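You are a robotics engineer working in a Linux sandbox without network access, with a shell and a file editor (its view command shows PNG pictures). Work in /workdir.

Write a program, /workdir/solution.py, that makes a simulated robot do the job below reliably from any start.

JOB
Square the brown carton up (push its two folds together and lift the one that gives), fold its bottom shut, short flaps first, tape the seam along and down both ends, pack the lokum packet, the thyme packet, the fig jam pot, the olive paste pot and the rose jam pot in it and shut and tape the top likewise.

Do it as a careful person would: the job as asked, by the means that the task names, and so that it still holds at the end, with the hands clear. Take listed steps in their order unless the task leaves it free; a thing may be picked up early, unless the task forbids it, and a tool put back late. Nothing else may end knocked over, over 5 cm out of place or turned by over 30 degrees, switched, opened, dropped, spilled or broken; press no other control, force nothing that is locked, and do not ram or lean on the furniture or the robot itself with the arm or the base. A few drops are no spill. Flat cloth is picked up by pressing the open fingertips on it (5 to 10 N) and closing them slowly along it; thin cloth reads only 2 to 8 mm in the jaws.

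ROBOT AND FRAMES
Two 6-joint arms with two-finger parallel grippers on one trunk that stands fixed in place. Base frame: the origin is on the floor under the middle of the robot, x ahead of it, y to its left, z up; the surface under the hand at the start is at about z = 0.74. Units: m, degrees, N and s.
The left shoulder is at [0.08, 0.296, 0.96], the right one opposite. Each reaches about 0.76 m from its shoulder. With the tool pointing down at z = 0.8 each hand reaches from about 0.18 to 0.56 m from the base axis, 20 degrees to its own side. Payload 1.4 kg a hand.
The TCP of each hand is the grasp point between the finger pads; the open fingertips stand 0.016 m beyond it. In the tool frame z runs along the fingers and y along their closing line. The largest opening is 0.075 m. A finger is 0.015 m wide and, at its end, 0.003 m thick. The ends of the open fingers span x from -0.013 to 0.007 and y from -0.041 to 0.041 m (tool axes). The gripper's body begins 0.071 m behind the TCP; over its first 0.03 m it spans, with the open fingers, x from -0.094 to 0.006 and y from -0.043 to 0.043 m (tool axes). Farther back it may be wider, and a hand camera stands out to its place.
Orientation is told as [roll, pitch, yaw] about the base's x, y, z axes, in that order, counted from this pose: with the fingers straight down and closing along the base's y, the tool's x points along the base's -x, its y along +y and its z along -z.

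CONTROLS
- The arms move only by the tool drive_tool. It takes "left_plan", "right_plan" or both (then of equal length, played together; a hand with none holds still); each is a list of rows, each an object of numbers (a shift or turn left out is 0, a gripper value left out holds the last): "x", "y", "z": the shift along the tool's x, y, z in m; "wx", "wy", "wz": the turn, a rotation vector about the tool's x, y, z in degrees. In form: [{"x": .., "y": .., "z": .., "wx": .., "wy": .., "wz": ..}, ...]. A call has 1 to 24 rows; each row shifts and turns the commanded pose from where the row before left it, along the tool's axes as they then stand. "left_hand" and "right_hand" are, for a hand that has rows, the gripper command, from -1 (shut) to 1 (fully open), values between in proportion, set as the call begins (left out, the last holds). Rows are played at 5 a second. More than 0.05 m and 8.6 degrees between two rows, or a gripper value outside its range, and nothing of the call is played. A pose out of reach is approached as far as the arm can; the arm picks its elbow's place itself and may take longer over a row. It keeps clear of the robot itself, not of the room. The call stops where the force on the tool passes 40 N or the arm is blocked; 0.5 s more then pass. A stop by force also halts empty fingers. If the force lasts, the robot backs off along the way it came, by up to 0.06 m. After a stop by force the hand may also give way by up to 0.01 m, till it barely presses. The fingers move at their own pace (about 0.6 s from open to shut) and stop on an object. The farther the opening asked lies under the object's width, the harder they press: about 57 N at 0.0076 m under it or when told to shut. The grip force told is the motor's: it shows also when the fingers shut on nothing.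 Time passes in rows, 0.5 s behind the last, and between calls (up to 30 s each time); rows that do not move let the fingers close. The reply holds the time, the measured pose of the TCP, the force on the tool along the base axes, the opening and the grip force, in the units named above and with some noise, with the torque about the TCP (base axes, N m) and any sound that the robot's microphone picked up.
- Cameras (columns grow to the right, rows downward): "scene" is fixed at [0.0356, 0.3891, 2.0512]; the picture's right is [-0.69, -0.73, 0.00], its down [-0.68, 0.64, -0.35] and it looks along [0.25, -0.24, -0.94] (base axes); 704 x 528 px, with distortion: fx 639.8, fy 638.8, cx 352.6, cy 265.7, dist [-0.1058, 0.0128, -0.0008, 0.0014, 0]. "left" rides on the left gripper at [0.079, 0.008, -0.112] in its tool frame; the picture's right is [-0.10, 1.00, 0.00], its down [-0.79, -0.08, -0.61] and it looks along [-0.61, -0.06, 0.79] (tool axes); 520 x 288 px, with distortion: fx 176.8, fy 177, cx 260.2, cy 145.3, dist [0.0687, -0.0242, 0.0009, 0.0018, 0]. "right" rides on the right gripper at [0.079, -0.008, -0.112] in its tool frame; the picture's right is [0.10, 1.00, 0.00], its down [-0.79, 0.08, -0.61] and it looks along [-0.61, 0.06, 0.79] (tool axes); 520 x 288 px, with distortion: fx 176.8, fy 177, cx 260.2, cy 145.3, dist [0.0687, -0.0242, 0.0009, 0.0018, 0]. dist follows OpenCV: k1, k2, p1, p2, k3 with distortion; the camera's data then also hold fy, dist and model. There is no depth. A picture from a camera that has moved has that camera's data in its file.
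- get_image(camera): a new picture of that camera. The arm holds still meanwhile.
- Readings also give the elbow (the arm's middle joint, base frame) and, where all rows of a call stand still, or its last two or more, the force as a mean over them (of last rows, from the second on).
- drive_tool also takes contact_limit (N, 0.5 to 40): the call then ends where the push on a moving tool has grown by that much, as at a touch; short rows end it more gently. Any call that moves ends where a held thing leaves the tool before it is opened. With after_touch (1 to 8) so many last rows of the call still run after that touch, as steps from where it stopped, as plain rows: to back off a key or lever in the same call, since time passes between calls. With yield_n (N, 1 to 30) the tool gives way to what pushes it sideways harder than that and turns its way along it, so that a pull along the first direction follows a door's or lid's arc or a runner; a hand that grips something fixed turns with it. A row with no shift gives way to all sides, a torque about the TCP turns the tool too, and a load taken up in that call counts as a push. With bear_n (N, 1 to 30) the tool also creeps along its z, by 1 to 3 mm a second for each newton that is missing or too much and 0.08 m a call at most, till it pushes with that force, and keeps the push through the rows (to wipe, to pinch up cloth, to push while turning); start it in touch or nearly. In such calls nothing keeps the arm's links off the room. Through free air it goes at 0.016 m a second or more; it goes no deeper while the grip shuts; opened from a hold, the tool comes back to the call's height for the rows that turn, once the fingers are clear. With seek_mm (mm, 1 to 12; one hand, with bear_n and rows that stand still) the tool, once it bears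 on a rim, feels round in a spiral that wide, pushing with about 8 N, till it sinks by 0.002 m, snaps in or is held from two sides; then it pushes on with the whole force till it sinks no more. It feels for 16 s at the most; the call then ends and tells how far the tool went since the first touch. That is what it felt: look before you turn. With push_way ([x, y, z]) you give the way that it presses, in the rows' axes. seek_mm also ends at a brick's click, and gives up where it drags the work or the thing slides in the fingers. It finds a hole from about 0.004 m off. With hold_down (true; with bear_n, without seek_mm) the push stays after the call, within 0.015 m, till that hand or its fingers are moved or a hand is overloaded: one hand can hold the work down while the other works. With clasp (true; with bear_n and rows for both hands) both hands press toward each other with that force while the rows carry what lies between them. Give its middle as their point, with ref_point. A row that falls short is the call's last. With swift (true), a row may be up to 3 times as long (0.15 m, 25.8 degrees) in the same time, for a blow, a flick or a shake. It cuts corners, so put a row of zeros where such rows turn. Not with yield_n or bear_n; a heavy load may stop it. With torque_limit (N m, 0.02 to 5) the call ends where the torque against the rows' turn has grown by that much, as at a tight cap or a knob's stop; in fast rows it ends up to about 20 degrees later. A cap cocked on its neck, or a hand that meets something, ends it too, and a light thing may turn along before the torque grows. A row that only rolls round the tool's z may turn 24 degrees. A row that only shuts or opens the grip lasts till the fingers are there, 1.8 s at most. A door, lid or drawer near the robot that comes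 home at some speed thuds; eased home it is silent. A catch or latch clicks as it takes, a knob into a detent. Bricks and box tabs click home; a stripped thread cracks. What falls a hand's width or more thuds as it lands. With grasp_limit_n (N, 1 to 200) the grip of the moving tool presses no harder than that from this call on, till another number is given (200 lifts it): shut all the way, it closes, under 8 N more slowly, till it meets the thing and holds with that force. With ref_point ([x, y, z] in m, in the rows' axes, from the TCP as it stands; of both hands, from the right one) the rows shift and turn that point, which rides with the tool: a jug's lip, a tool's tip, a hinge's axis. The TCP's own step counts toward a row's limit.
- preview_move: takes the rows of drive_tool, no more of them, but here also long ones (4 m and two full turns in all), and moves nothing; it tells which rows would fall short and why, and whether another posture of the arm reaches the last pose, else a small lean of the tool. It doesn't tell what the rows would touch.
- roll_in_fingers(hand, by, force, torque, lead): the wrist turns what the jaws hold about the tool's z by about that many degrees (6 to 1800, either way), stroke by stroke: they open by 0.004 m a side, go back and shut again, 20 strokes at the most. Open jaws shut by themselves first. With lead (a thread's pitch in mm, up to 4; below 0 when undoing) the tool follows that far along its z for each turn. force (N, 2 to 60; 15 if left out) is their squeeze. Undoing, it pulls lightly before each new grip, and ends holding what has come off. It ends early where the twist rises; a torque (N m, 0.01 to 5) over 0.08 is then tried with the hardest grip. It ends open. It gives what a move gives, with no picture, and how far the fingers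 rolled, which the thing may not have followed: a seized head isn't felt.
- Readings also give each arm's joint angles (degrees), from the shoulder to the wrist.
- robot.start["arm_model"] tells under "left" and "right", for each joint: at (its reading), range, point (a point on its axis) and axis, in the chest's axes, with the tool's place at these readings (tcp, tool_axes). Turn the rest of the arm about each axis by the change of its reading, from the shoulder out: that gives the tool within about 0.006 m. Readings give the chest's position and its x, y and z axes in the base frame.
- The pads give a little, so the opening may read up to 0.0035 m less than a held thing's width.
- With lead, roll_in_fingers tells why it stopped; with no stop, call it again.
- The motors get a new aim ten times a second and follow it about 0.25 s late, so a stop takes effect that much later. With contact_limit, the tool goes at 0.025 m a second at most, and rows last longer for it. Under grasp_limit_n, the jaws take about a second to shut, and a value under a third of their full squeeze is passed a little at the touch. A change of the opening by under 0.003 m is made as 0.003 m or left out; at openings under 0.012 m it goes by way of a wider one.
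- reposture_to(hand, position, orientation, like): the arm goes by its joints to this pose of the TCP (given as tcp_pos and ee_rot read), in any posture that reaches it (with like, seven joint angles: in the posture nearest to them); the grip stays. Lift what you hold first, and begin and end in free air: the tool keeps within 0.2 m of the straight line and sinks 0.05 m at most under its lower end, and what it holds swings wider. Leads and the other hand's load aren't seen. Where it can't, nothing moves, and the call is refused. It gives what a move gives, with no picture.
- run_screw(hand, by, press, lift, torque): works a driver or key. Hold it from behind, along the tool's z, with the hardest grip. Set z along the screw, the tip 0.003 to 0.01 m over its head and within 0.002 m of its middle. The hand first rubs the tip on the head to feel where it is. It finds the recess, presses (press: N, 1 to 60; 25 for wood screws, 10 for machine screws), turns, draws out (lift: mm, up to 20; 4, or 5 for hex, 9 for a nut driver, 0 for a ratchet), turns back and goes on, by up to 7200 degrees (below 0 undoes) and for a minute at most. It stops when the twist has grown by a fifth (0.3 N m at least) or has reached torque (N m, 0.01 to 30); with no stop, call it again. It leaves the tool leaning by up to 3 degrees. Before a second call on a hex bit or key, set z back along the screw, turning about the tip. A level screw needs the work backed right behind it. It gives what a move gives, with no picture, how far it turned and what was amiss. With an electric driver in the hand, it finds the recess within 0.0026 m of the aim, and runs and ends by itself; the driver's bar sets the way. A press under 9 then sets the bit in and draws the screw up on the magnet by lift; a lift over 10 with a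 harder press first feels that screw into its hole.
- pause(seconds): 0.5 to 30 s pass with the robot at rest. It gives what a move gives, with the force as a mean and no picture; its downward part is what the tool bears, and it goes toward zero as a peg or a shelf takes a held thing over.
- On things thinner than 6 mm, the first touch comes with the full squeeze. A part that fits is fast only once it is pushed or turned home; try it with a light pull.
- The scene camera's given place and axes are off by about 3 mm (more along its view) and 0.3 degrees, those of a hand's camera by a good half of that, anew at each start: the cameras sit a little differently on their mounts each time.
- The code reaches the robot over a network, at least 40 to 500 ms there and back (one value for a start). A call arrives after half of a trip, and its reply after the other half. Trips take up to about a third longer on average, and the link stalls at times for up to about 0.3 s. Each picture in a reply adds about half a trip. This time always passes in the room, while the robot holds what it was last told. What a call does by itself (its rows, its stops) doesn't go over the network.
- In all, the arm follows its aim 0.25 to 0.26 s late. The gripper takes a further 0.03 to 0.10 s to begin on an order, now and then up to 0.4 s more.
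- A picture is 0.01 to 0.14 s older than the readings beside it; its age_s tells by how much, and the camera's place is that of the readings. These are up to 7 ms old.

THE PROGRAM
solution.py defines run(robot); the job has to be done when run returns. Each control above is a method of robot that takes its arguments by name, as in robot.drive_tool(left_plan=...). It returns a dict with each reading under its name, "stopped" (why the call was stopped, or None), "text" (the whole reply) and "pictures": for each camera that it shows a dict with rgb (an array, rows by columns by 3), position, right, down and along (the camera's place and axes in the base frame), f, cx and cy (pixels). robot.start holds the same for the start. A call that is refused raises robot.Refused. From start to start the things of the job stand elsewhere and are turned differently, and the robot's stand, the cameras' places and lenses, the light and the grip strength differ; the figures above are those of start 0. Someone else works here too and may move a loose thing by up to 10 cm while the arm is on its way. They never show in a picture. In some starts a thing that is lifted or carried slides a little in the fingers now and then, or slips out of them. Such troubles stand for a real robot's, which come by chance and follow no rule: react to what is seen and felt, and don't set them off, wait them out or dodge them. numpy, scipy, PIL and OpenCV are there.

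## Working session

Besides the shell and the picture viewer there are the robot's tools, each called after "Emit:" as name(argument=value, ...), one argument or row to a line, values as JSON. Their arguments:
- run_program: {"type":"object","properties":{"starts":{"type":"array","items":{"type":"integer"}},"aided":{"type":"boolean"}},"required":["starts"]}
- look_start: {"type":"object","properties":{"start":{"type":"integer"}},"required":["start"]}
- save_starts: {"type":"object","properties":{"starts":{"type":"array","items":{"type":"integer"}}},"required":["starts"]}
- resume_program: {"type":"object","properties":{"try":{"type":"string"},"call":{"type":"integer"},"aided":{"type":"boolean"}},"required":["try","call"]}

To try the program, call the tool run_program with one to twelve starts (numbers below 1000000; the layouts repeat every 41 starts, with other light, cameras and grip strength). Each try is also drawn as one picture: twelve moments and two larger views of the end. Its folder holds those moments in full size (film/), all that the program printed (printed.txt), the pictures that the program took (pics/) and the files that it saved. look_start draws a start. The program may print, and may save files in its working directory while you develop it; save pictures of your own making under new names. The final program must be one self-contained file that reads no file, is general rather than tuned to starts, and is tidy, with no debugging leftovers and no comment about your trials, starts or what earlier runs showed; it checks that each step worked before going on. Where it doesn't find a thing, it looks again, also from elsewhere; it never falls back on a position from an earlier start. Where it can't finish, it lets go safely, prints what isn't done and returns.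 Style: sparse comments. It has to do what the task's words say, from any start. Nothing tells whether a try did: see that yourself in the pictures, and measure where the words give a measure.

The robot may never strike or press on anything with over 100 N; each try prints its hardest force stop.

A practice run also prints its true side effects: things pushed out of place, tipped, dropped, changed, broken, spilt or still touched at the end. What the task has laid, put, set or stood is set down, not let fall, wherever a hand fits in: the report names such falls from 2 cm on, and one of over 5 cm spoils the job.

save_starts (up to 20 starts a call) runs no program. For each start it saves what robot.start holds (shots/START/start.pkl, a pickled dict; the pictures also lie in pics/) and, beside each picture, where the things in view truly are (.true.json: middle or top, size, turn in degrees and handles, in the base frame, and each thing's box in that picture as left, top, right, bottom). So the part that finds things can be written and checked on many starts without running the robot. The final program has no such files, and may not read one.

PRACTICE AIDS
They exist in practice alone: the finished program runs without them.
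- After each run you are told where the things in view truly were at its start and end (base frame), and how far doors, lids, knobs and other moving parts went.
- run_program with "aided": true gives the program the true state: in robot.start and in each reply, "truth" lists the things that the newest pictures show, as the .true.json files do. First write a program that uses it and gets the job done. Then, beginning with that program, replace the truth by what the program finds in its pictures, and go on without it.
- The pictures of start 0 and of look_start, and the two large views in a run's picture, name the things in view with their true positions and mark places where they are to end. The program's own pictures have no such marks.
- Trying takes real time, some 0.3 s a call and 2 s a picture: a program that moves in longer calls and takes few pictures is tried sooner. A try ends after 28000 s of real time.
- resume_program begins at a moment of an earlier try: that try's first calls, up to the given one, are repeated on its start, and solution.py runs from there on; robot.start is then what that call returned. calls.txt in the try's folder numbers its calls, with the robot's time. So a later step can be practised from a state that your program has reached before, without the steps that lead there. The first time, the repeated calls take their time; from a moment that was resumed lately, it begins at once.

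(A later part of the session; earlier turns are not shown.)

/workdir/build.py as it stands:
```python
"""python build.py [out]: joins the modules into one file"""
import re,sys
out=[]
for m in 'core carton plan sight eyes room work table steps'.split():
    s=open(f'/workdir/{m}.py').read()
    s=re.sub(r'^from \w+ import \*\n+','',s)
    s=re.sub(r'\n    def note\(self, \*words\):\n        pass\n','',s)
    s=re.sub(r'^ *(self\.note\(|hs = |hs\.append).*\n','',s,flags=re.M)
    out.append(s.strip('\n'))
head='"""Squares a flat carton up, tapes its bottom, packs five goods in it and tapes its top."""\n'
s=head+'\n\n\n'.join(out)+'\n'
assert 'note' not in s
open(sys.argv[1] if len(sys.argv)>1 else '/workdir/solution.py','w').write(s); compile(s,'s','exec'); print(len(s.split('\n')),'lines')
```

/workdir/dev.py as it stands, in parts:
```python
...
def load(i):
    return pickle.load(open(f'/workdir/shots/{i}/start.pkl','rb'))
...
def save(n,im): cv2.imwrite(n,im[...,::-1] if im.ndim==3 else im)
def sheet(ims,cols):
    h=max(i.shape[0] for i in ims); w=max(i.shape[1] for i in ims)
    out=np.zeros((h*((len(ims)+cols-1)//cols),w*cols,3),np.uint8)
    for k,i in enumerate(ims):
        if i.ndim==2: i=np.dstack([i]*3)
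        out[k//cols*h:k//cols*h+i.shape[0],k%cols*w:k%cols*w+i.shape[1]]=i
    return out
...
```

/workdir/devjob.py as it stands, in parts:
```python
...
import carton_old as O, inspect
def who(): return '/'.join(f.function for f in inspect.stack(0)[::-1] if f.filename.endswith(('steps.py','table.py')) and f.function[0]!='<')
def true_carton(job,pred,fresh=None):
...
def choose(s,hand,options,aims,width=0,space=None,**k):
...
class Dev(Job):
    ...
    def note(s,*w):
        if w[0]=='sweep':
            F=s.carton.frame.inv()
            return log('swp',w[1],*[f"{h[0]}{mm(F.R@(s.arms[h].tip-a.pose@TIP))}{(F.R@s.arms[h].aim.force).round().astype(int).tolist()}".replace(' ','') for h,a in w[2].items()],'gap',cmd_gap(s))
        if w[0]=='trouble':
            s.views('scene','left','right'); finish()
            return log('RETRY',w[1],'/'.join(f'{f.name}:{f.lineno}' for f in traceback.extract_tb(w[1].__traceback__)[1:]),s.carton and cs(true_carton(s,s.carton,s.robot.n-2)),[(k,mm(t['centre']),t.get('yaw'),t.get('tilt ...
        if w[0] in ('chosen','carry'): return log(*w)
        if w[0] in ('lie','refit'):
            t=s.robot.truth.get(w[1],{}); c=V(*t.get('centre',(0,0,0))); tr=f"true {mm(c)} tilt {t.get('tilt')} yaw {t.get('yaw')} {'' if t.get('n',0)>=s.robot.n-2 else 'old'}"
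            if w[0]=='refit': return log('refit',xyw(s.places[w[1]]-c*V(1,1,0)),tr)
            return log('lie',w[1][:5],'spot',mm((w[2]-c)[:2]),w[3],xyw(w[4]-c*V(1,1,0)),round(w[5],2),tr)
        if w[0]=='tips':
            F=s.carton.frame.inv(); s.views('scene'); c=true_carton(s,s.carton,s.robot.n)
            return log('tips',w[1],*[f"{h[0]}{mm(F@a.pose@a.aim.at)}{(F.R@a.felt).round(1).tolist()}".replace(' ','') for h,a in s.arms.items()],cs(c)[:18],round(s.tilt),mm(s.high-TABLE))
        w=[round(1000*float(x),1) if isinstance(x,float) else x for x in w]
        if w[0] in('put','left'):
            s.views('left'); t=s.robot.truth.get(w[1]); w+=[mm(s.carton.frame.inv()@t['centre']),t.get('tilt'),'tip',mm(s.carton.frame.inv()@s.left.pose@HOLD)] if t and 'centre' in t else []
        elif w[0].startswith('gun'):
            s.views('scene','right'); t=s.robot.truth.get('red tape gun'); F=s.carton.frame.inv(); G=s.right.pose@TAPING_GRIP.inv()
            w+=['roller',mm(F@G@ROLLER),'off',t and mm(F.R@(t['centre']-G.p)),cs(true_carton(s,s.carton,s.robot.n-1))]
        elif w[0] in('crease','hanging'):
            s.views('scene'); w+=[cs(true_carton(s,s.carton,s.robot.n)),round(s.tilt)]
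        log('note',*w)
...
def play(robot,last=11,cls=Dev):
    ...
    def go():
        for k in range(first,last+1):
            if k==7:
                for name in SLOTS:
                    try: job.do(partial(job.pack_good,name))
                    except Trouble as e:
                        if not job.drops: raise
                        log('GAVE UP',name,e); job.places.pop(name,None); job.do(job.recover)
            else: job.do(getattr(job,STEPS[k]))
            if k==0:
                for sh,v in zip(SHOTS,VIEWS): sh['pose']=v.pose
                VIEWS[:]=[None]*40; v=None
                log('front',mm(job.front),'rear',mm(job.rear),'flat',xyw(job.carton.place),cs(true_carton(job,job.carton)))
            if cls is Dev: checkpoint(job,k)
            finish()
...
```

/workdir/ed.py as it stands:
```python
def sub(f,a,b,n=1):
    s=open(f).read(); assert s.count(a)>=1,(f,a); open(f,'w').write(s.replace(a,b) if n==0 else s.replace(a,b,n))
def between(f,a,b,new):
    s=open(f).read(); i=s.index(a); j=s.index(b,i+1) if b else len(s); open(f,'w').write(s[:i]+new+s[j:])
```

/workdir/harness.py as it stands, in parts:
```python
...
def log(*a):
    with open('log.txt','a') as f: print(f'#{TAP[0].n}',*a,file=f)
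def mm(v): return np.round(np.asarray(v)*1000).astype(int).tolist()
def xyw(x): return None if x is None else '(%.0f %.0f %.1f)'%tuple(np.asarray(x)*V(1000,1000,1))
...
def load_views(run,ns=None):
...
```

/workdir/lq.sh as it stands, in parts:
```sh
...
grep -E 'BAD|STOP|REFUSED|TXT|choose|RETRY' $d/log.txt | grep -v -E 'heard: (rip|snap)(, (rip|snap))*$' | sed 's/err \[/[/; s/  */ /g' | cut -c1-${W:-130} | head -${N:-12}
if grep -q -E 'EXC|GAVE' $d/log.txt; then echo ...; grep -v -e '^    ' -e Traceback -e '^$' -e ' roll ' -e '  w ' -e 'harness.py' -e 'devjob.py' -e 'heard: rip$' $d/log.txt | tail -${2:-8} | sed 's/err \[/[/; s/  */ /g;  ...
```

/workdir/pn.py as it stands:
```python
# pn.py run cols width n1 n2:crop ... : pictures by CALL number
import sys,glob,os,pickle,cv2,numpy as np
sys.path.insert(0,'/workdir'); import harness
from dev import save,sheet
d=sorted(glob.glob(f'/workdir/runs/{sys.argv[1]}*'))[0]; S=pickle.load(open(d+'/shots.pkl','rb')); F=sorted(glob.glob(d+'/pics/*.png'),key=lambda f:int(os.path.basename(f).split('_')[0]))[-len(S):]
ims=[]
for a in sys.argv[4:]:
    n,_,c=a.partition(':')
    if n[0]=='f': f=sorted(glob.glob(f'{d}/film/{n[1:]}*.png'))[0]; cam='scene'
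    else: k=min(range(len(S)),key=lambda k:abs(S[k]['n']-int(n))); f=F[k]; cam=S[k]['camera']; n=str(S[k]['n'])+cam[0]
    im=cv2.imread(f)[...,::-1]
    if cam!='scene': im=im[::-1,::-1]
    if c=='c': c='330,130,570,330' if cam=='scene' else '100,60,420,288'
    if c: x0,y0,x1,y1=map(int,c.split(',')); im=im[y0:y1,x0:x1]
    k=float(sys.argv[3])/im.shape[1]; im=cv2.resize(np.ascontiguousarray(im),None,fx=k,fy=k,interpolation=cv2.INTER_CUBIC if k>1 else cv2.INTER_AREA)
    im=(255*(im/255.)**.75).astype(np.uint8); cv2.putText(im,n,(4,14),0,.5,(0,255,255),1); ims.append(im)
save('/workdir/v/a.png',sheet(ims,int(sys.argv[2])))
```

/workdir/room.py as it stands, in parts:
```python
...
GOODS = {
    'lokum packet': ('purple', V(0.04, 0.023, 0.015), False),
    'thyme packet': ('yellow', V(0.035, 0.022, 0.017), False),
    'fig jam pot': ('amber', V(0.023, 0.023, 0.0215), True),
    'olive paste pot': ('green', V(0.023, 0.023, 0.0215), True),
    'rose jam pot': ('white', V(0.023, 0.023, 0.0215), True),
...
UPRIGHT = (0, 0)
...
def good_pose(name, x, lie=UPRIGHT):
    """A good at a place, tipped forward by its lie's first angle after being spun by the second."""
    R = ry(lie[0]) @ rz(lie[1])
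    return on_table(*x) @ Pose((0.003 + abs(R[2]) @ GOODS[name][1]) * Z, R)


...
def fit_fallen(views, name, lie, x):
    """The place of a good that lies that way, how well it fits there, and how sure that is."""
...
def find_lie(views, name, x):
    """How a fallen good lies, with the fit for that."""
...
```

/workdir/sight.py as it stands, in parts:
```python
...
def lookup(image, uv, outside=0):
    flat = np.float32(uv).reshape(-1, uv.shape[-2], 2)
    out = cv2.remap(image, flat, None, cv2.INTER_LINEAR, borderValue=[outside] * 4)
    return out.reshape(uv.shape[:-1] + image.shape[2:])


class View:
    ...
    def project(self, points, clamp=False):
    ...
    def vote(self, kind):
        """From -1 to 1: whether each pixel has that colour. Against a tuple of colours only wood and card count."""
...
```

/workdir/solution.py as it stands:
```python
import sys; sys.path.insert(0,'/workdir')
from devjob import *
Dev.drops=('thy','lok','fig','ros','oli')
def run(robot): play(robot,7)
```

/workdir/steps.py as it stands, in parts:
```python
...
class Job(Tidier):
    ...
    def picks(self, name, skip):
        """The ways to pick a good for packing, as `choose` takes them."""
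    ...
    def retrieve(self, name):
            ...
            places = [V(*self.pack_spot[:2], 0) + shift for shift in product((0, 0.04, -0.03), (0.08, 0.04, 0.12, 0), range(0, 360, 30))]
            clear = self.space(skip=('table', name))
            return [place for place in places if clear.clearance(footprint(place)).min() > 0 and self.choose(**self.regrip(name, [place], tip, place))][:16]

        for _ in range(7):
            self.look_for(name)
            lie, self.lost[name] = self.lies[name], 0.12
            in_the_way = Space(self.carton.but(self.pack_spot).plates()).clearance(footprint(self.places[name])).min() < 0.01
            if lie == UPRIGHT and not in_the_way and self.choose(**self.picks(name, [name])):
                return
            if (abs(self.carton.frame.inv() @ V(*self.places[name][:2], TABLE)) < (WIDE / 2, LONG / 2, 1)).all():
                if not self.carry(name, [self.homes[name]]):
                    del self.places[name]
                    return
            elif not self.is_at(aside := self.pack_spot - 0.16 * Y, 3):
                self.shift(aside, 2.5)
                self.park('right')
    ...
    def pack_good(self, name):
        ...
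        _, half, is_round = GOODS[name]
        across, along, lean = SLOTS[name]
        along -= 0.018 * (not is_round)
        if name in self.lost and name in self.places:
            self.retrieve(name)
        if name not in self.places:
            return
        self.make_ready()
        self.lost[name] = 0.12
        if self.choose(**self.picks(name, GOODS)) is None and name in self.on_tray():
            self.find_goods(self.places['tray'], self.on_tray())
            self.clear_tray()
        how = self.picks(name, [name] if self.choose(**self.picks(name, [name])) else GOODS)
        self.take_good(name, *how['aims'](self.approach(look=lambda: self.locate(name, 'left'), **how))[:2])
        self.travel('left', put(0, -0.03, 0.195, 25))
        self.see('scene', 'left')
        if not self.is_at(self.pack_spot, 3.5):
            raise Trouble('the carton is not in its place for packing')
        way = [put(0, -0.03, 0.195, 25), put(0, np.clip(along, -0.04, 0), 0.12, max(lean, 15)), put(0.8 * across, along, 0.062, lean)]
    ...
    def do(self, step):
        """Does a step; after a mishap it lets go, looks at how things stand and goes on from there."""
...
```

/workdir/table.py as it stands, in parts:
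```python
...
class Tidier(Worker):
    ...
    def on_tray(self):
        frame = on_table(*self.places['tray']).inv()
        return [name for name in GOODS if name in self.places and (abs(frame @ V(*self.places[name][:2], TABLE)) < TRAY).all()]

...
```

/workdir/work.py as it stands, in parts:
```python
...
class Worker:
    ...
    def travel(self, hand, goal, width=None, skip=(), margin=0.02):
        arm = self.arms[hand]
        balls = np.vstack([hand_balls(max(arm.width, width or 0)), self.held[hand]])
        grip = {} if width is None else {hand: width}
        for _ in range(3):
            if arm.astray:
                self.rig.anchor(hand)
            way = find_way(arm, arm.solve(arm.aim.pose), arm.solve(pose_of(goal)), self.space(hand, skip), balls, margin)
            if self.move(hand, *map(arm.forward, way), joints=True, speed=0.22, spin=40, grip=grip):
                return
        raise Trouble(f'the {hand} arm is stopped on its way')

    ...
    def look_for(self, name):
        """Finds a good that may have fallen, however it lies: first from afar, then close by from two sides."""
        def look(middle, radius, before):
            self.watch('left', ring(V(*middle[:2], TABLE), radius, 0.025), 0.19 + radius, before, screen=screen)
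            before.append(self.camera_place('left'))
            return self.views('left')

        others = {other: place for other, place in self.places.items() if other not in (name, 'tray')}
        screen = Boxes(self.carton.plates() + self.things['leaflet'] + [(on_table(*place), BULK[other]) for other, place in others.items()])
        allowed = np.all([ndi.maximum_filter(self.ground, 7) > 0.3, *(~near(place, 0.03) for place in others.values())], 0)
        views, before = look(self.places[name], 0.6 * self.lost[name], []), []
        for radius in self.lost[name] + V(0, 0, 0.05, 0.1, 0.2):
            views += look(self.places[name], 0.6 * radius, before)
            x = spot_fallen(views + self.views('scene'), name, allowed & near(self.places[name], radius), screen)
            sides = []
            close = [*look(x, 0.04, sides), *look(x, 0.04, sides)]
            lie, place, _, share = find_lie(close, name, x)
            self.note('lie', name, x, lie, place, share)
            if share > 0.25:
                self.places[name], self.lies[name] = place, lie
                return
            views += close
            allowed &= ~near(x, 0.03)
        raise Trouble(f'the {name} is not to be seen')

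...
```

```bash
cd /workdir && ls runs | tail -12 && grep -E ' lie | refit |DROP' runs/078_start3/log.txt | cut -c1-170 && cat > t/f1.py <<'E'
import sys; sys.path.insert(0,'/workdir')
from harness import *
run=sys.argv[1]; d=sorted(glob.glob(f'/workdir/runs/{run}*'))[0]
names={n[:5]:n for n in GOODS}
S=pickle.load(open(d+'/shots.pkl','rb'))
for l in open(d+'/log.txt'):
    m=re.match(r'#(\d+) lie (.{5}) spot \[(-?\d+), (-?\d+)\].* true \[(-?\d+), (-?\d+), (-?\d+)\] tilt (\S+) yaw (\S+) ?(old)?',l)
    if not m: continue
    n=int(m[1]); name=names[m[2]]; c=V(*map(int,m.groups()[4:7]))/1000; x=V(c[0]+int(m[3])/1000,c[1]+int(m[4])/1000,0)
    ns=[s['n'] for s in S if s['n']<=n and s['camera']=='left'][-2:]
    views=load_views(run,ns); t=time.time()
    lie,place,worth,share=find_lie(views,name,x)
    print(ns,name[:5],'spot',m[3],m[4],'->',lie,xyw(place-c*V(1,1,0)),round(worth),np.round(share,2),'true',mm(c),m[8],m[9],m[10] or '',f'{time.time()-t:.1f}s',flush=True)
E
python t/f1.py 078_start3
```

```text
076_start3
076_start8
076_start9
077_start11
077_start12
077_start15
077_start21
077_start3
077_start5
077_start8
077_start9
078_start3
#555 lie thyme spot [6, -15] (0, 0) (-4 2 -21.0) 0.84 true [492, 269, 761] tilt 0 yaw 160.0 
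#583 lie thyme spot [6, -15] (0, 0) (-4 2 -19.5) 0.85 true [492, 269, 761] tilt 0 yaw 160.0 
#605 lie thyme spot [6, -15] (0, 0) (-4 0 -21.0) 0.86 true [492, 269, 761] tilt 0 yaw 160.0 
#627 lie thyme spot [6, -15] (0, 0) (-4 1 -19.5) 0.85 true [492, 269, 761] tilt 0 yaw 160.0 
#669 DROP lokum packet [489, 81, 896]
#694 lie lokum spot [20, -12] (0, 0) (-5 5 -12.0) 0.89 true [526, 70, 755] tilt 0 yaw 168.0 
#750 lie fig j spot [-5, 9] (90, 0) (-4 13 -99.0) 0.56 true [535, 49, 761] tilt 180 yaw 158.0 
#777 lie fig j spot [-9, 13] (180, 0) (-3 3 0.0) 0.41 true [535, 49, 761] tilt 180 yaw 158.0 
#779 refit (-7 -1 0.0) true [535, 49, 761] tilt 180 yaw 158.0 
#799 lie fig j spot [11, 5] (90, 0) (-2 1 33.0) 0.15 true [395, 89, 763] tilt 90 yaw -60.0 
#806 lie fig j spot [-13, 25] (90, 0) (1 4 201.0) 0.22 true [395, 89, 763] tilt 90 yaw -60.0 
#813 lie fig j spot [-17, -7] (90, 0) (1 4 201.0) 0.21 true [395, 89, 763] tilt 90 yaw -60.0 
#820 lie fig j spot [91, 161] (90, 0) (82 187 -21.0) 0.41 true [395, 89, 763] tilt 90 yaw -60.0 
#822 refit (80 190 -21.0) true [395, 89, 763] tilt 90 yaw -60.0 
#846 lie fig j spot [37, -9] (90, 0) (15 37 -66.0) 0.58 true [401, 79, 763] tilt 90 yaw -58.0 
#848 refit (27 35 -55.5) true [401, 79, 763] tilt 90 yaw -58.0 
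#873 lie fig j spot [-26, 107] (90, 0) (-30 95 318.0) 0.48 true [432, 15, 763] tilt 90 yaw -60.0 
#875 refit (-25 90 304.5) true [432, 15, 763] tilt 90 yaw -60.0 
#907 lie fig j spot [-14, 111] (90, 0) (-15 99 -67.5) 0.61 true [432, 15, 763] tilt 90 yaw -60.0 
#909 refit (-23 94 -58.5) true [432, 15, 763] tilt 90 yaw -60.0 
#939 lie fig j spot [-14, 119] (90, 0) (-12 103 -72.0) 0.6 true [432, 15, 763] tilt 90 yaw -60.0 
#941 refit (-17 99 -60.0) true [432, 15, 763] tilt 90 yaw -60.0 
#971 lie fig j spot [-6, 119] (90, 0) (-9 107 -69.0) 0.58 true [432, 15, 763] tilt 90 yaw -60.0 
#973 refit (-14 104 -57.0) true [432, 15, 763] tilt 90 yaw -60.0 
#1006 lie fig j spot [-10, 119] (90, 0) (-11 107 -70.5) 0.58 true [432, 15, 763] tilt 90 yaw -60.0 
#1008 refit (-17 103 -58.5) true [432, 15, 763] tilt 90 yaw -60.0 
#1059 DROP rose jam pot [462, 170, 901]
#1084 lie rose  spot [-1397, -327] (90, 0) (-1389 -198 123.0) 0.01 true [1703, 613, 23] tilt 90 yaw 138.0 
#1092 lie rose  spot [-1397, -383] (90, 0) (-1475 -383 45.0) 0.03 true [1703, 613, 23] tilt 90 yaw 138.0 
#1099 lie rose  spot [-1385, -607] (90, 0) (-1361 -644 219.0) 0.01 true [1703, 613, 23] tilt 90 yaw 138.0 
#1106 lie rose  spot [-1349, -643] (90, 0) (-1364 -644 55.5) 0.0 true [1703, 613, 23] tilt 90 yaw 138.0 
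#1113 lie rose  spot [-973, -683] (90, 0) (-945 -707 159.0) 0.09 true [1703, 613, 23] tilt 90 yaw 138.0 
#1135 lie rose  spot [-1397, -327] (90, 0) (-1461 -367 97.5) 0.39 true [1703, 613, 23] tilt 90 yaw 138.0 
#1162 lie rose  spot [-1397, -459] (90, 0) (-1413 -429 6.0) 0.2 true [1703, 613, 23] tilt 90 yaw 138.0 
#1169 lie rose  spot [-1397, -427] (90, 0) (-1467 -423 81.0) 0.22 true [1703, 613, 23] tilt 90 yaw 138.0 
#1176 lie rose  spot [-1313, -375] (90, 0) (-1169 -381 150.0) 0.01 true [1703, 613, 23] tilt 90 yaw 138.0 
#1183 lie rose  spot [-1289, -503] (0, 0) (-1290 -503 0.0) 0.02 true [1703, 613, 23] tilt 90 yaw 138.0 
#1190 lie rose  spot [-1269, -575] (90, 0) (-1260 -566 129.0) -0.23 true [1703, 613, 23] tilt 90 yaw 138.0 
#1212 lie rose  spot [-1397, -419] (0, 0) (-1427 -449 0.0) 0.21 true [1703, 613, 23] tilt 90 yaw 138.0 
#1219 lie rose  spot [-1397, -459] (90, 0) (-1412 -424 6.0) 0.2 true [1703, 613, 23] tilt 90 yaw 138.0 
#1226 lie rose  spot [-1317, -371] (0, 0) (-1189 -348 0.0) 0.01 true [1703, 613, 23] tilt 90 yaw 138.0 
#1233 lie rose  spot [-1293, -507] (0, 0) (-1278 -507 0.0) 0.04 true [1703, 613, 23] tilt 90 yaw 138.0 
#1240 lie rose  spot [-1269, -579] (90, 0) (-1263 -565 126.0) -0.2 true [1703, 613, 23] tilt 90 yaw 138.0 
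#1262 lie rose  spot [-1397, -403] (0, 0) (-1422 -334 0.0) 0.36 true [1703, 613, 23] tilt 90 yaw 138.0 
#1314 DROP olive paste pot [471, 121, 901]
#1339 lie olive spot [-2, 8] (90, 0) (-6 4 45.0) 0.43 true [564, 58, 763] tilt 90 yaw -50.0 
#1366 lie olive spot [-6, 4] (90, 0) (-7 5 42.0) 0.46 true [564, 58, 763] tilt 90 yaw -50.0 
#1369 refit (-7 -1 39.0) true [564, 58, 763] tilt 90 yaw -50.0 
#1395 lie olive spot [-4, -3] (180, 0) (-6 2 0.0) 0.21 true [362, 61, 761] tilt 180 yaw 39.0 
#1402 lie olive spot [96, -19] (90, 0) (97 -11 33.0) -0.24 true [362, 61, 761] tilt 180 yaw 39.0 
#1409 lie olive spot [80, 69] (90, 0) (62 69 229.5) -0.03 true [362, 61, 761] tilt 180 yaw 39.0 
#1416 lie olive spot [28, 169] (0, 0) (130 169 0.0) 0.0 true [362, 61, 761] tilt 180 yaw 39.0 
#1423 lie olive spot [-4, -251] (90, 0) (-16 -246 57.0) -0.03 true [362, 61, 761] tilt 180 yaw 39.0 
#1445 lie olive spot [-4, -3] (180, 0) (-5 2 0.0) 0.13 true [362, 61, 761] tilt 180 yaw 39.0 
#1452 lie olive spot [92, -23] (90, 0) (97 -11 220.5) -0.24 true [362, 61, 761] tilt 180 yaw 39.0 
#1459 lie olive spot [80, 69] (90, 0) (74 72 229.5) -0.03 true [362, 61, 761] tilt 180 yaw 39.0 
#1466 lie olive spot [32, 173] (90, 0) (140 173 0.0) 0.0 true [362, 61, 761] tilt 180 yaw 39.0 
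#1473 lie olive spot [-4, -251] (90, 0) (-14 -251 48.0) -0.03 true [362, 61, 761] tilt 180 yaw 39.0 
#1495 lie olive spot [-4, -3] (180, 0) (-5 2 0.0) 0.14 true [362, 61, 761] tilt 180 yaw 39.0 
#1502 lie olive spot [92, -23] (90, 0) (97 -13 34.5) -0.22 true [362, 61, 761] tilt 180 yaw 39.0 
#1509 lie olive spot [80, 65] (90, 0) (52 59 228.0) -0.03 true [362, 61, 761] tilt 180 yaw 39.0 
#1516 lie olive spot [28, 169] (0, 0) (130 169 0.0) 0.0 true [362, 61, 761] tilt 180 yaw 39.0 
#1523 lie olive spot [-4, -251] (90, 0) (-14 -249 225.0) -0.03 true [362, 61, 761] tilt 180 yaw 39.0 
#1545 lie olive spot [-4, -3] (180, 0) (-5 2 0.0) 0.13 true [362, 61, 761] tilt 180 yaw 39.0 
#1552 lie olive spot [92, -23] (90, 0) (96 -12 34.5) -0.23 true [362, 61, 761] tilt 180 yaw 39.0 
#1559 lie olive spot [80, 69] (90, 0) (74 73 229.5) -0.04 true [362, 61, 761] tilt 180 yaw 39.0 
#1566 lie olive spot [232, 101] (0, 0) (202 155 0.0) 0.0 true [362, 61, 761] tilt 180 yaw 39.0 
#1573 lie olive spot [-4, -251] (90, 0) (-14 -251 43.5) -0.03 true [362, 61, 761] tilt 180 yaw 39.0 
[553, 555] thyme spot 6 -15 -> (0, 0) (-5 2 -20.4) 6958 [0.84 0.85] true [492, 269, 761] 0 160.0  0.3s
[581, 583] thyme spot 6 -15 -> (0, 0) (-5 2 159.6) 7054 [0.84 0.86] true [492, 269, 761] 0 160.0  0.3s
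[603, 605] thyme spot 6 -15 -> (0, 0) (-5 2 -20.7) 6892 [0.83 0.85] true [492, 269, 761] 0 160.0  0.3s
[625, 627] thyme spot 6 -15 -> (0, 0) (-5 2 159.7) 6807 [0.84 0.86] true [492, 269, 761] 0 160.0  0.3s
[692, 694] lokum spot 20 -12 -> (0, 0) (-5 6 -11.4) 14097 [0.88 0.67] true [526, 70, 755] 0 168.0  0.3s
[748, 750] fig j spot -5 9 -> (180, 0) (-3 6 0.0) 1824 [0.37 0.74] true [535, 49, 761] 180 158.0  0.3s
[775, 777] fig j spot -9 13 -> (180, 0) (-3 1 0.0) 1580 [0.3 0.6] true [535, 49, 761] 180 158.0  0.4s
[797, 799] fig j spot 11 5 -> (90, 0) (-4 0 389.6) 1009 [0.13 0.6 ] true [395, 89, 763] 90 -60.0  0.3s
[804, 806] fig j spot -13 25 -> (90, 0) (-3 2 382.7) 1239 [0.16 0.67] true [395, 89, 763] 90 -60.0  0.4s
[811, 813] fig j spot -17 -7 -> (90, 0) (-0 2 25.5) 1029 [0.13 0.63] true [395, 89, 763] 90 -60.0  0.4s
[818, 820] fig j spot 91 161 -> (90, 0) (168 165 47.1) -1253 [0.   0.14] true [395, 89, 763] 90 -60.0  0.3s
[844, 846] fig j spot 37 -9 -> (0, 0) (7 27 0.0) 1782 [0.12 0.58] true [401, 79, 763] 90 -58.0  0.4s
[871, 873] fig j spot -26 107 -> (90, 0) (-28 92 31.9) 182 [-0.05  0.6 ] true [432, 15, 763] 90 -60.0  0.4s
[905, 907] fig j spot -14 111 -> (90, 0) (-21 99 32.9) 382 [-0.01  0.61] true [432, 15, 763] 90 -60.0  0.4s
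[937, 939] fig j spot -14 119 -> (90, 0) (-15 105 111.6) 229 [-0.03  0.59] true [432, 15, 763] 90 -60.0  0.4s
[969, 971] fig j spot -6 119 -> (90, 0) (-13 108 29.0) 314 [-0.01  0.59] true [432, 15, 763] 90 -60.0  0.3s
[1004, 1006] fig j spot -10 119 -> (90, 0) (-17 106 34.3) 441 [-0.    0.62] true [432, 15, 763] 90 -60.0  0.4s
[1082, 1084] rose  spot -1397 -327 -> (0, 0) (-1395 -200 0.0) -214 [0.   0.38] true [1703, 613, 23] 90 138.0  0.3s
[1090, 1092] rose  spot -1397 -383 -> (90, 0) (-1475 -383 44.1) -1349 [0.03 0.14] true [1703, 613, 23] 90 138.0  0.3s
[1097, 1099] rose  spot -1385 -607 -> (90, 0) (-1363 -645 44.7) 311 [-0.    0.67] true [1703, 613, 23] 90 138.0  0.4s
[1104, 1106] rose  spot -1349 -643 -> (90, 0) (-1362 -645 225.6) 325 [-0.01  0.63] true [1703, 613, 23] 90 138.0  0.3s
[1111, 1113] rose  spot -973 -683 -> (90, 0) (-939 -698 156.4) -47 [0.09 0.38] true [1703, 613, 23] 90 138.0  0.4s
[1133, 1135] rose  spot -1397 -327 -> (90, 0) (-1460 -368 99.4) 69 [0.39 0.05] true [1703, 613, 23] 90 138.0  0.4s
[1160, 1162] rose  spot -1397 -459 -> (90, 0) (-1402 -444 45.8) -173 [0.21 0.23] true [1703, 613, 23] 90 138.0  0.4s
[1167, 1169] rose  spot -1397 -427 -> (90, 0) (-1460 -423 98.7) 22 [0.22 0.26] true [1703, 613, 23] 90 138.0  0.4s
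[1174, 1176] rose  spot -1313 -375 -> (90, 0) (-1150 -375 43.8) -356 [0.   0.18] true [1703, 613, 23] 90 138.0  0.4s
[1181, 1183] rose  spot -1289 -503 -> (90, 0) (-1294 -497 217.6) 375 [-0.03  0.62] true [1703, 613, 23] 90 138.0  0.4s
[1188, 1190] rose  spot -1269 -575 -> (90, 0) (-1260 -566 130.5) -351 [-0.23  0.66] true [1703, 613, 23] 90 138.0  0.4s
[1210, 1212] rose  spot -1397 -419 -> (90, 0) (-1442 -464 409.9) 45 [0.23 0.25] true [1703, 613, 23] 90 138.0  0.4s
[1217, 1219] rose  spot -1397 -459 -> (90, 0) (-1413 -425 358.8) -342 [0.18 0.24] true [1703, 613, 23] 90 138.0  0.5s
[1224, 1226] rose  spot -1317 -371 -> (90, 0) (-1213 -371 41.2) -390 [-0.    0.33] true [1703, 613, 23] 90 138.0  0.5s
[1231, 1233] rose  spot -1293 -507 -> (90, 0) (-1280 -503 38.6) 386 [-0.01  0.57] true [1703, 613, 23] 90 138.0  0.4s
[1238, 1240] rose  spot -1269 -579 -> (90, 0) (-1260 -568 133.6) -232 [-0.22  0.67] true [1703, 613, 23] 90 138.0  0.4s
[1260, 1262] rose  spot -1397 -403 -> (90, 0) (-1455 -326 -10.9) 501 [0.24 0.32] true [1703, 613, 23] 90 138.0  0.6s
[1337, 1339] olive spot -2 8 -> (90, 0) (-6 4 41.4) 3552 [0.42 0.67] true [564, 58, 763] 90 -50.0  0.4s
[1364, 1366] olive spot -6 4 -> (90, 0) (-7 6 37.7) 2772 [0.44 0.67] true [564, 58, 763] 90 -50.0  0.4s
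[1393, 1395] olive spot -4 -3 -> (180, 0) (-6 1 0.0) 2237 [0.21 0.57] true [362, 61, 761] 180 39.0  0.4s
[1400, 1402] olive spot 96 -19 -> (90, 0) (98 -11 38.1) 55 [-0.24  0.78] true [362, 61, 761] 180 39.0  0.4s
[1407, 1409] olive spot 80 69 -> (90, 0) (65 73 222.8) 499 [-0.05  0.65] true [362, 61, 761] 180 39.0  0.4s
[1414, 1416] olive spot 28 169 -> (90, 0) (135 166 270.8) -1151 [-0.    0.15] true [362, 61, 761] 180 39.0  0.4s
[1421, 1423] olive spot -4 -251 -> (90, 0) (-14 -252 43.5) 242 [-0.03  0.66] true [362, 61, 761] 180 39.0  0.4s
[1443, 1445] olive spot -4 -3 -> (180, 0) (-5 2 0.0) 1910 [0.13 0.7 ] true [362, 61, 761] 180 39.0  0.4s
[1450, 1452] olive spot 92 -23 -> (90, 0) (97 -11 38.6) -444 [-0.24  0.64] true [362, 61, 761] 180 39.0  0.4s
[1457, 1459] olive spot 80 69 -> (90, 0) (75 74 45.5) 475 [-0.04  0.65] true [362, 61, 761] 180 39.0  0.4s
[1464, 1466] olive spot 32 173 -> (90, 0) (165 170 226.1) -746 [-0.    0.12] true [362, 61, 761] 180 39.0  0.4s
[1471, 1473] olive spot -4 -251 -> (90, 0) (-14 -251 223.2) 337 [-0.03  0.71] true [362, 61, 761] 180 39.0  0.4s
[1493, 1495] olive spot -4 -3 -> (180, 0) (-6 1 0.0) 1552 [0.14 0.62] true [362, 61, 761] 180 39.0  0.3s
[1500, 1502] olive spot 92 -23 -> (90, 0) (96 -14 219.1) -143 [-0.23  0.71] true [362, 61, 761] 180 39.0  0.3s
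[1507, 1509] olive spot 80 65 -> (90, 0) (64 73 40.6) 438 [-0.05  0.64] true [362, 61, 761] 180 39.0  0.4s
[1514, 1516] olive spot 28 169 -> (90, 0) (134 167 223.1) -1238 [-0.    0.13] true [362, 61, 761] 180 39.0  0.4s
[1521, 1523] olive spot -4 -251 -> (90, 0) (-15 -251 223.4) 295 [-0.03  0.69] true [362, 61, 761] 180 39.0  0.4s
[1543, 1545] olive spot -4 -3 -> (180, 0) (-6 0 0.0) 1558 [0.12 0.65] true [362, 61, 761] 180 39.0  0.3s
[1550, 1552] olive spot 92 -23 -> (90, 0) (97 -11 38.8) -321 [-0.23  0.67] true [362, 61, 761] 180 39.0  0.4s
[1557, 1559] olive spot 80 69 -> (90, 0) (73 71 46.2) 432 [-0.04  0.64] true [362, 61, 761] 180 39.0  0.4s
[1564, 1566] olive spot 232 101 -> (90, 0) (223 213 136.6) -1254 [-0.   0.2] true [362, 61, 761] 180 39.0  0.4s
[1571, 1573] olive spot -4 -251 -> (90, 0) (-15 -251 223.5) 294 [-0.03  0.69] true [362, 61, 761] 180 39.0  0.4s
```

```bash
cd /workdir && python pn.py 078_start3 3 520 844 846 871 873 1393 1395
```

```text
(no output)
```

View /workdir/v/a.png

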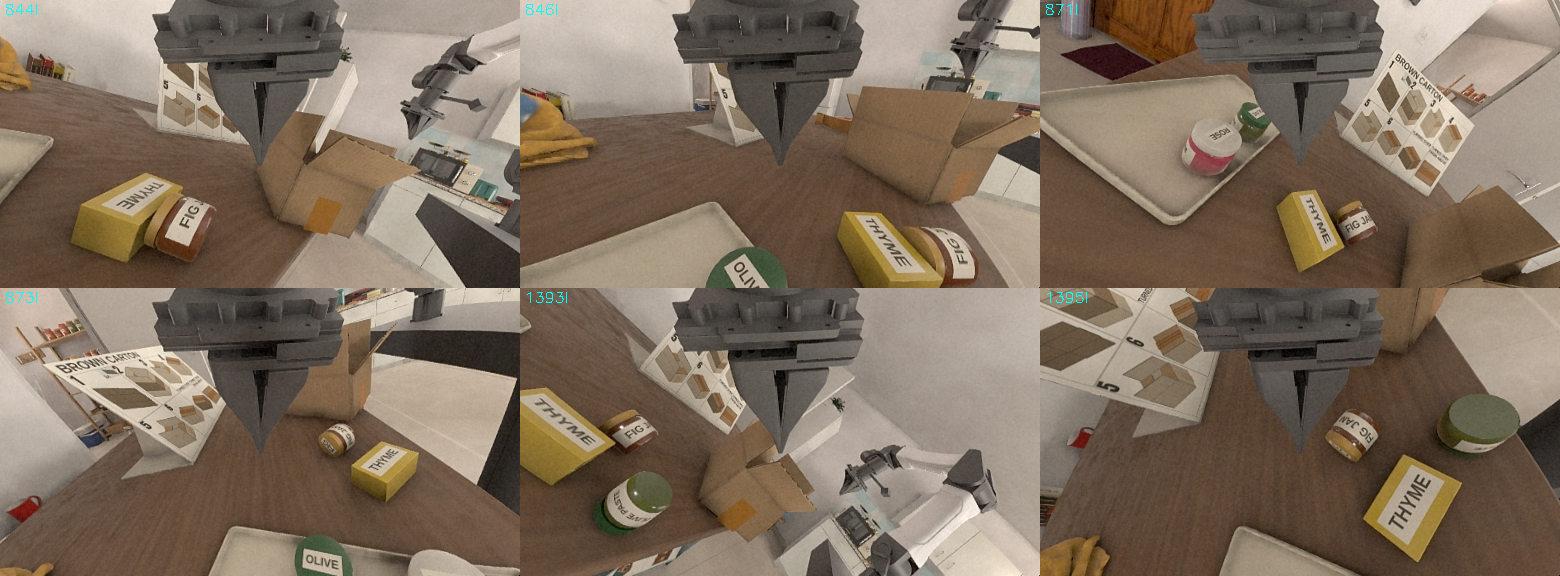

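```bash
cd /workdir && cat > t/f2.py <<'E'
import sys; sys.path.insert(0,'/workdir')
from harness import *
from dev import save,sheet
# f2.py run name x y n1 n2 ... : crops + votes + fits
run,name=sys.argv[1],[n for n in GOODS if n.startswith(sys.argv[2])][0]; x=V(float(sys.argv[3])/1e3,float(sys.argv[4])/1e3,0); ns=list(map(int,sys.argv[5:]))
views=load_views(run,ns); colour=GOODS[name][0]; ims=[]
for v in views:
    u=v.project(V(x[0],x[1],TABLE+.022)[None])[0].astype(int); r=45
    def crop(im):
        im=np.pad(im,[(r,r),(r,r)]+[(0,0)]*(im.ndim-2))[u[1]:u[1]+2*r,u[0]:u[0]+2*r][::-1,::-1]
        if im.ndim==2: im=np.uint8(127+127*im)[...,None].repeat(3,2)
        return cv2.resize(np.ascontiguousarray(im),None,fx=3,fy=3,interpolation=cv2.INTER_CUBIC)
    ims+=[crop((255*(v.rgb/255.)**.75).astype(np.uint8)),crop(v.vote((colour,))),crop(v.vote((FILLINGS.get(colour,colour),)))]
save('/workdir/v/a.png',sheet(ims,6))
G=[(UPRIGHT,0),((180,0),0),*product([(90,0)],range(0,360,45))] if GOODS[name][2] else product((UPRIGHT,(90,0),(90,90)),(0,45,90,135))
for lie,yaw in G:
    p,w,s=fit_fallen(views[:2],name,lie,V(*x[:2],yaw)); print(lie,yaw,xyw(p-x),round(w),np.round(s,2))
E
python t/f2.py 078_start3 oli 564 58 1337 1339 1364 1366
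```

```text
(0, 0) 0 (-2 2 -0.0) 955 [0.1  0.56]
(180, 0) 0 (-6 6 -0.0) 2826 [0.33 0.6 ]
(90, 0) 0 (-6 4 45.2) 3488 [0.43 0.65]
(90, 0) 45 (-6 4 45.2) 3488 [0.43 0.65]
(90, 0) 90 (-6 4 45.2) 3488 [0.43 0.65]
(90, 0) 135 (-6 4 45.2) 3488 [0.43 0.65]
(90, 0) 180 (-7 3 227.6) 3034 [0.31 0.69]
(90, 0) 225 (-6 7 238.7) 2278 [0.31 0.56]
(90, 0) 270 (-7 6 314.9) 2658 [0.3 0.6]
(90, 0) 315 (-3 2 313.2) 2908 [0.32 0.63]
```

View /workdir/v/a.png

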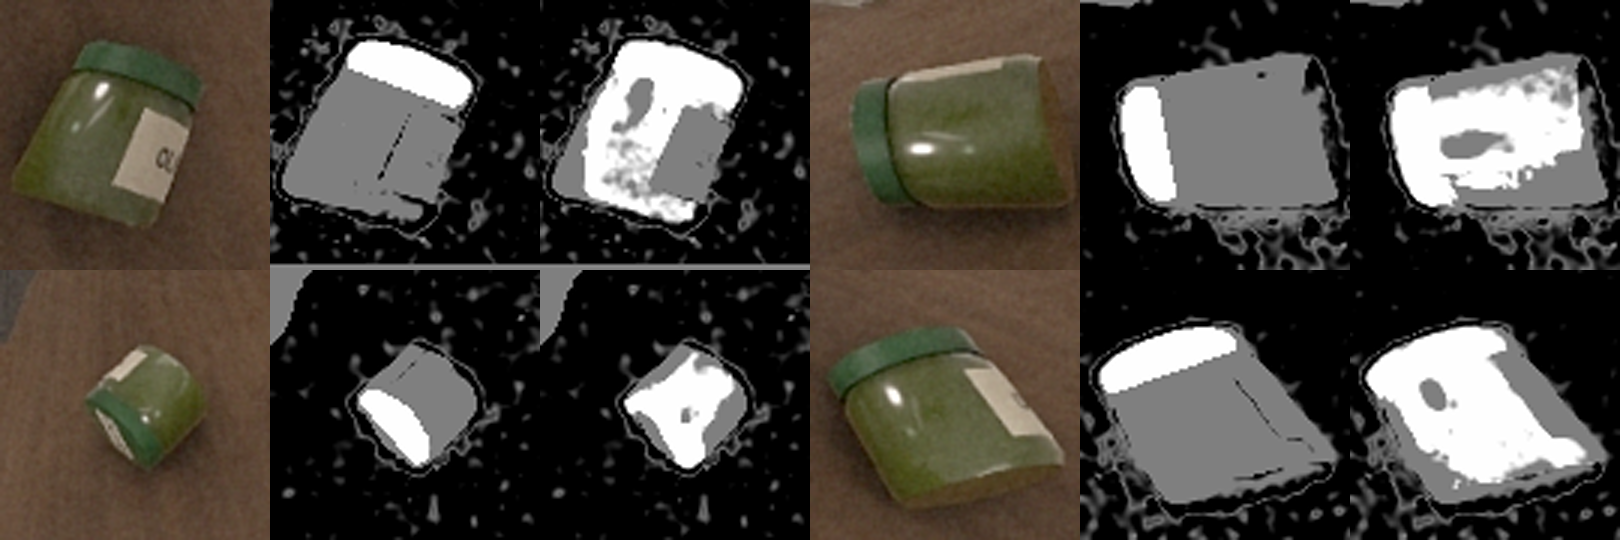

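```bash
cd /workdir && awk '{n=substr($1,2)+0} n>=1364 && n<=1392' runs/078_start3/log.txt | cut -c1-170; cat > t/f3.py <<'E'
import sys; sys.path.insert(0,'/workdir')
from harness import *
for v in load_views('078_start3',[1337,1339,1364,1366]):
    P=good_pose('olive paste pot',V(.558,.062,45),(90,0))
    print(v.n,[ (z,lookup(v.vote('green'),v.project(P@np.array([[-.02,0,z]]))[None])[0,0].round(1)) for z in (-.018,.018)])
E
python t/f3.py
```

```text
#1366 lie olive spot [-6, 4] (90, 0) (-7 5 42.0) 0.46 true [564, 58, 763] tilt 90 yaw -50.0 
#1369 refit (-7 -1 39.0) true [564, 58, 763] tilt 90 yaw -50.0 
#1369 opt carry [2, 0, 180, -30, 0]
#1369 carry olive paste pot (2, 0, 180, -30, 0) [  0.389   0.089 240.   ] 0
#1379   w l 0.0442 15.7 [552, 43, 814] 4
#1380   w l 0.0442 16.1 [443, 47, 906] 17
#1381   w l 0.0442 15.8 [380, 85, 832] 16
#1382   w l 0.0442 11.2 [365, 73, 802] 4
#1383   w l 0.0442 10.9 [363, 71, 797] 2
1337 [(-0.018, np.float32(-1.0)), (0.018, np.float32(1.0))]
1339 [(-0.018, np.float32(-1.0)), (0.018, np.float32(-1.0))]
1364 [(-0.018, np.float32(-1.0)), (0.018, np.float32(1.0))]
1366 [(-0.018, np.float32(-0.9)), (0.018, np.float32(-0.5))]
```

```bash
cd /workdir && cat > t/e1.py <<'E'
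import sys; sys.path.insert(0,'/workdir')
from ed import *
sub('work.py',"""            lie, place, _, share = find_lie(close, name, x)
            self.note('lie', name, x, lie, place, share)
            if share > 0.25:
""","""            lie, place, _, (colour, edges) = find_lie(close, name, x)
            self.note('lie', name, x, lie, place, (colour, edges))
            if colour > 0.06 and edges > 0.5:
""")
sub('work.py',"joints=True, speed=0.22, spin=40, grip=grip","joints=True, speed=0.12 if hand in self.taken else 0.22, spin=40, grip=grip")
sub('devjob.py',"round(w[5],2),tr)","np.round(w[5],2),tr)")
sub('steps.py',"if lie == UPRIGHT and not in_the_way and self.choose(**self.picks(name, [name])):","if lie == UPRIGHT and (name in self.on_tray() or not in_the_way and self.choose(**self.picks(name, GOODS))):")
sub('steps.py',"""        self.lost[name] = 0.12
        if self.choose(**self.picks(name, GOODS))""","""        self.lost[name] = 0.12
        self.homes.setdefault(name, self.places[name])
        if self.choose(**self.picks(name, GOODS))""")
sub('devjob.py',"log('GAVE UP',name,e); job.places.pop(name,None); job.do(job.recover)","log('GAVE UP',name,e); job.do(job.recover)")
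E
python t/e1.py
python build.py && python -m pyflakes solution.py 2>/dev/null | head; grep -n "hs\b" solution.py | head
```

```text
2553 lines
930:    def calibrate(self, views, matches, widths, flat=None):
935:        for width in widths:
```

Emit:
run_program(
  starts=[42,45],
)

```text
start 42: the program ran to its end; ended at 1307 s after 786 calls; force stops 0; side effects: none; picture: runs/079_start42/film.png
truly, at the start (base frame, m): lokum packet middle [0.367, 0.141, 0.759], turned -13.0 degrees; brown carton inside top [0.353, -0.155, 0.813], turned -151.0 degrees; thyme packet middle [0.484, 0.113, 0.761], turned -13.0 degrees; fig jam pot middle [0.356, 0.224, 0.765], turned -13.0 degrees; olive paste pot middle [0.434, 0.205, 0.765], turned -13.0 degrees; rose jam pot middle [0.512, 0.187, 0.765], turned -13.0 degrees; brown carton left wall middle [0.401, -0.179, 0.748], turned to 2.0 degrees (shut 90.0, open 0.0); brown carton left top flap middle [0.442, -0.251, 0.748], turned to 0.0 degrees (shut 90.0, open 0.0); brown carton front top flap middle [0.418, -0.269, 0.742], turned to 0.0 degrees (shut 90.0, open 0.0); brown carton left bottom flap middle [0.361, -0.108, 0.748], turned to 0.0 degrees (shut 90.0, open 0.0); cream gift tray middle [0.44, 0.165, 0.746], turned -13.0 degrees; brown carton front bottom flap middle [0.333, -0.119, 0.742], turned to 0.0 degrees (shut 90.0, open 0.0); brown carton back wall middle [0.253, -0.263, 0.751], turned to 178.0 degrees (shut 90.0, open 0.0); brown carton back top flap middle [0.296, -0.338, 0.751], turned to 0.0 degrees (shut 90.0, open 0.0); brown carton back bottom flap middle [0.211, -0.188, 0.751], turned to 0.0 degrees (shut 90.0, open 0.0); carton leaflet middle [0.662, -0.196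, 0.873], turned -89.0 degrees
truly, at the end (base frame, m): brown carton middle [0.366, -0.127, 0.792], turned 135.0 degrees; red tape gun middle [0.358, -0.625, 0.769], turned 22.0 degrees
truly, parts that move: brown carton left wall turns from 90 (shut) to 0 (open) degrees: 2 at the start, 2 to 116 on the way, 87.2 at the end; brown carton left top flap turns from 90 (shut) to 0 (open) degrees: 0 at the start, -69.2 to 128.7 on the way, 90 at the end; brown carton front top flap turns from 90 (shut) to 0 (open) degrees: 0 at the start, -2.9 to 90.3 on the way, 90.3 at the end; brown carton left bottom flap turns from 90 (shut) to 0 (open) degrees: 0 at the start, -0.2 to 147.9 on the way, 89.7 at the end; brown carton front bottom flap turns from 90 (shut) to 0 (open) degrees: 0 at the start, -3 to 90.3 on the way, 90 at the end; brown carton back wall turns from 90 (shut) to 0 (open) degrees: 178 at the start, 64 to 178 on the way, 92.8 at the end; brown carton back top flap turns from 90 (shut) to 0 (open) degrees: 0 at the start, -2.5 to 90.7 on the way, 90.3 at the end; brown carton back bottom flap turns from 90 (shut) to 0 (open) degrees: 0 at the start, -2.9 to 90.7 on the way, 90 at the end
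The carton is packed and taped.

start 45: the program ran to its end; ended at 1285 s after 723 calls; force stops 0; side effects: none; picture: runs/079_start45/film.png
truly, at the start (base frame, m): brown carton middle [0.388, -0.052, 0.742], turned -106.0 degrees; lokum packet middle [0.401, 0.393, 0.759], turned -75.0 degrees; brown carton inside top [0.345, -0.039, 0.813], turned -106.0 degrees; thyme packet middle [0.432, 0.277, 0.761], turned -75.0 degrees; fig jam pot middle [0.469, 0.442, 0.765], turned -75.0 degrees; olive paste pot middle [0.489, 0.365, 0.765], turned -75.0 degrees; rose jam pot middle [0.51, 0.288, 0.765], turned -75.0 degrees; brown carton left bottom flap middle [0.317, 0.0, 0.748], turned to 0.0 degrees (shut 90.0, open 0.0); brown carton front bottom flap middle [0.305, -0.027, 0.742], turned to 0.0 degrees (shut 90.0, open 0.0); brown carton left wall middle [0.397, -0.023, 0.748], turned to 2.0 degrees (shut 90.0, open 0.0); brown carton back bottom flap middle [0.266, -0.162, 0.751], turned to 0.0 degrees (shut 90.0, open 0.0); brown carton back wall middle [0.349, -0.186, 0.751], turned to 178.0 degrees (shut 90.0, open 0.0); brown carton left top flap middle [0.476, -0.046, 0.748], turned to 0.0 degrees (shut 90.0, open 0.0); brown carton front top flap middle [0.471, -0.076, 0.742], turned to 0.0 degrees (shut 90.0, open 0.0); brown carton back top flap middle [0.432, -0.21, 0.751], turned to 0.0 degrees (shut 90.0, open 0.0); cream gift tray middle [0.457, 0.341, 0.746], turned -75.0 degrees
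truly, at the end (base frame, m): brown carton middle [0.36, -0.136, 0.792], turned 134.0 degrees; red tape gun middle [0.411, -0.435, 0.769], turned -4.0 degrees; cream gift tray middle [0.457, 0.341, 0.746], turned -75.0 degrees
truly, parts that move: brown carton left bottom flap turns from 90 (shut) to 0 (open) degrees: 0 at the start, 0 to 146 on the way, 89.7 at the end; brown carton front bottom flap turns from 90 (shut) to 0 (open) degrees: 0 at the start, -3 to 90.3 on the way, 90 at the end; brown carton left wall turns from 90 (shut) to 0 (open) degrees: 2 at the start, 2 to 116.8 on the way, 87.2 at the end; brown carton back bottom flap turns from 90 (shut) to 0 (open) degrees: 0 at the start, -2.4 to 90.5 on the way, 90 at the end; brown carton back wall turns from 90 (shut) to 0 (open) degrees: 178 at the start, 63.2 to 178 on the way, 92.8 at the end; brown carton left top flap turns from 90 (shut) to 0 (open) degrees: 0 at the start, -68.8 to 122.1 on the way, 90 at the end; brown carton front top flap turns from 90 (shut) to 0 (open) degrees: 0 at the start, -2.4 to 90.3 on the way, 90.3 at the end; brown carton back top flap turns from 90 (shut) to 0 (open) degrees: 0 at the start, -2.2 to 90.5 on the way, 90.3 at the end
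The carton is packed and taped.
```

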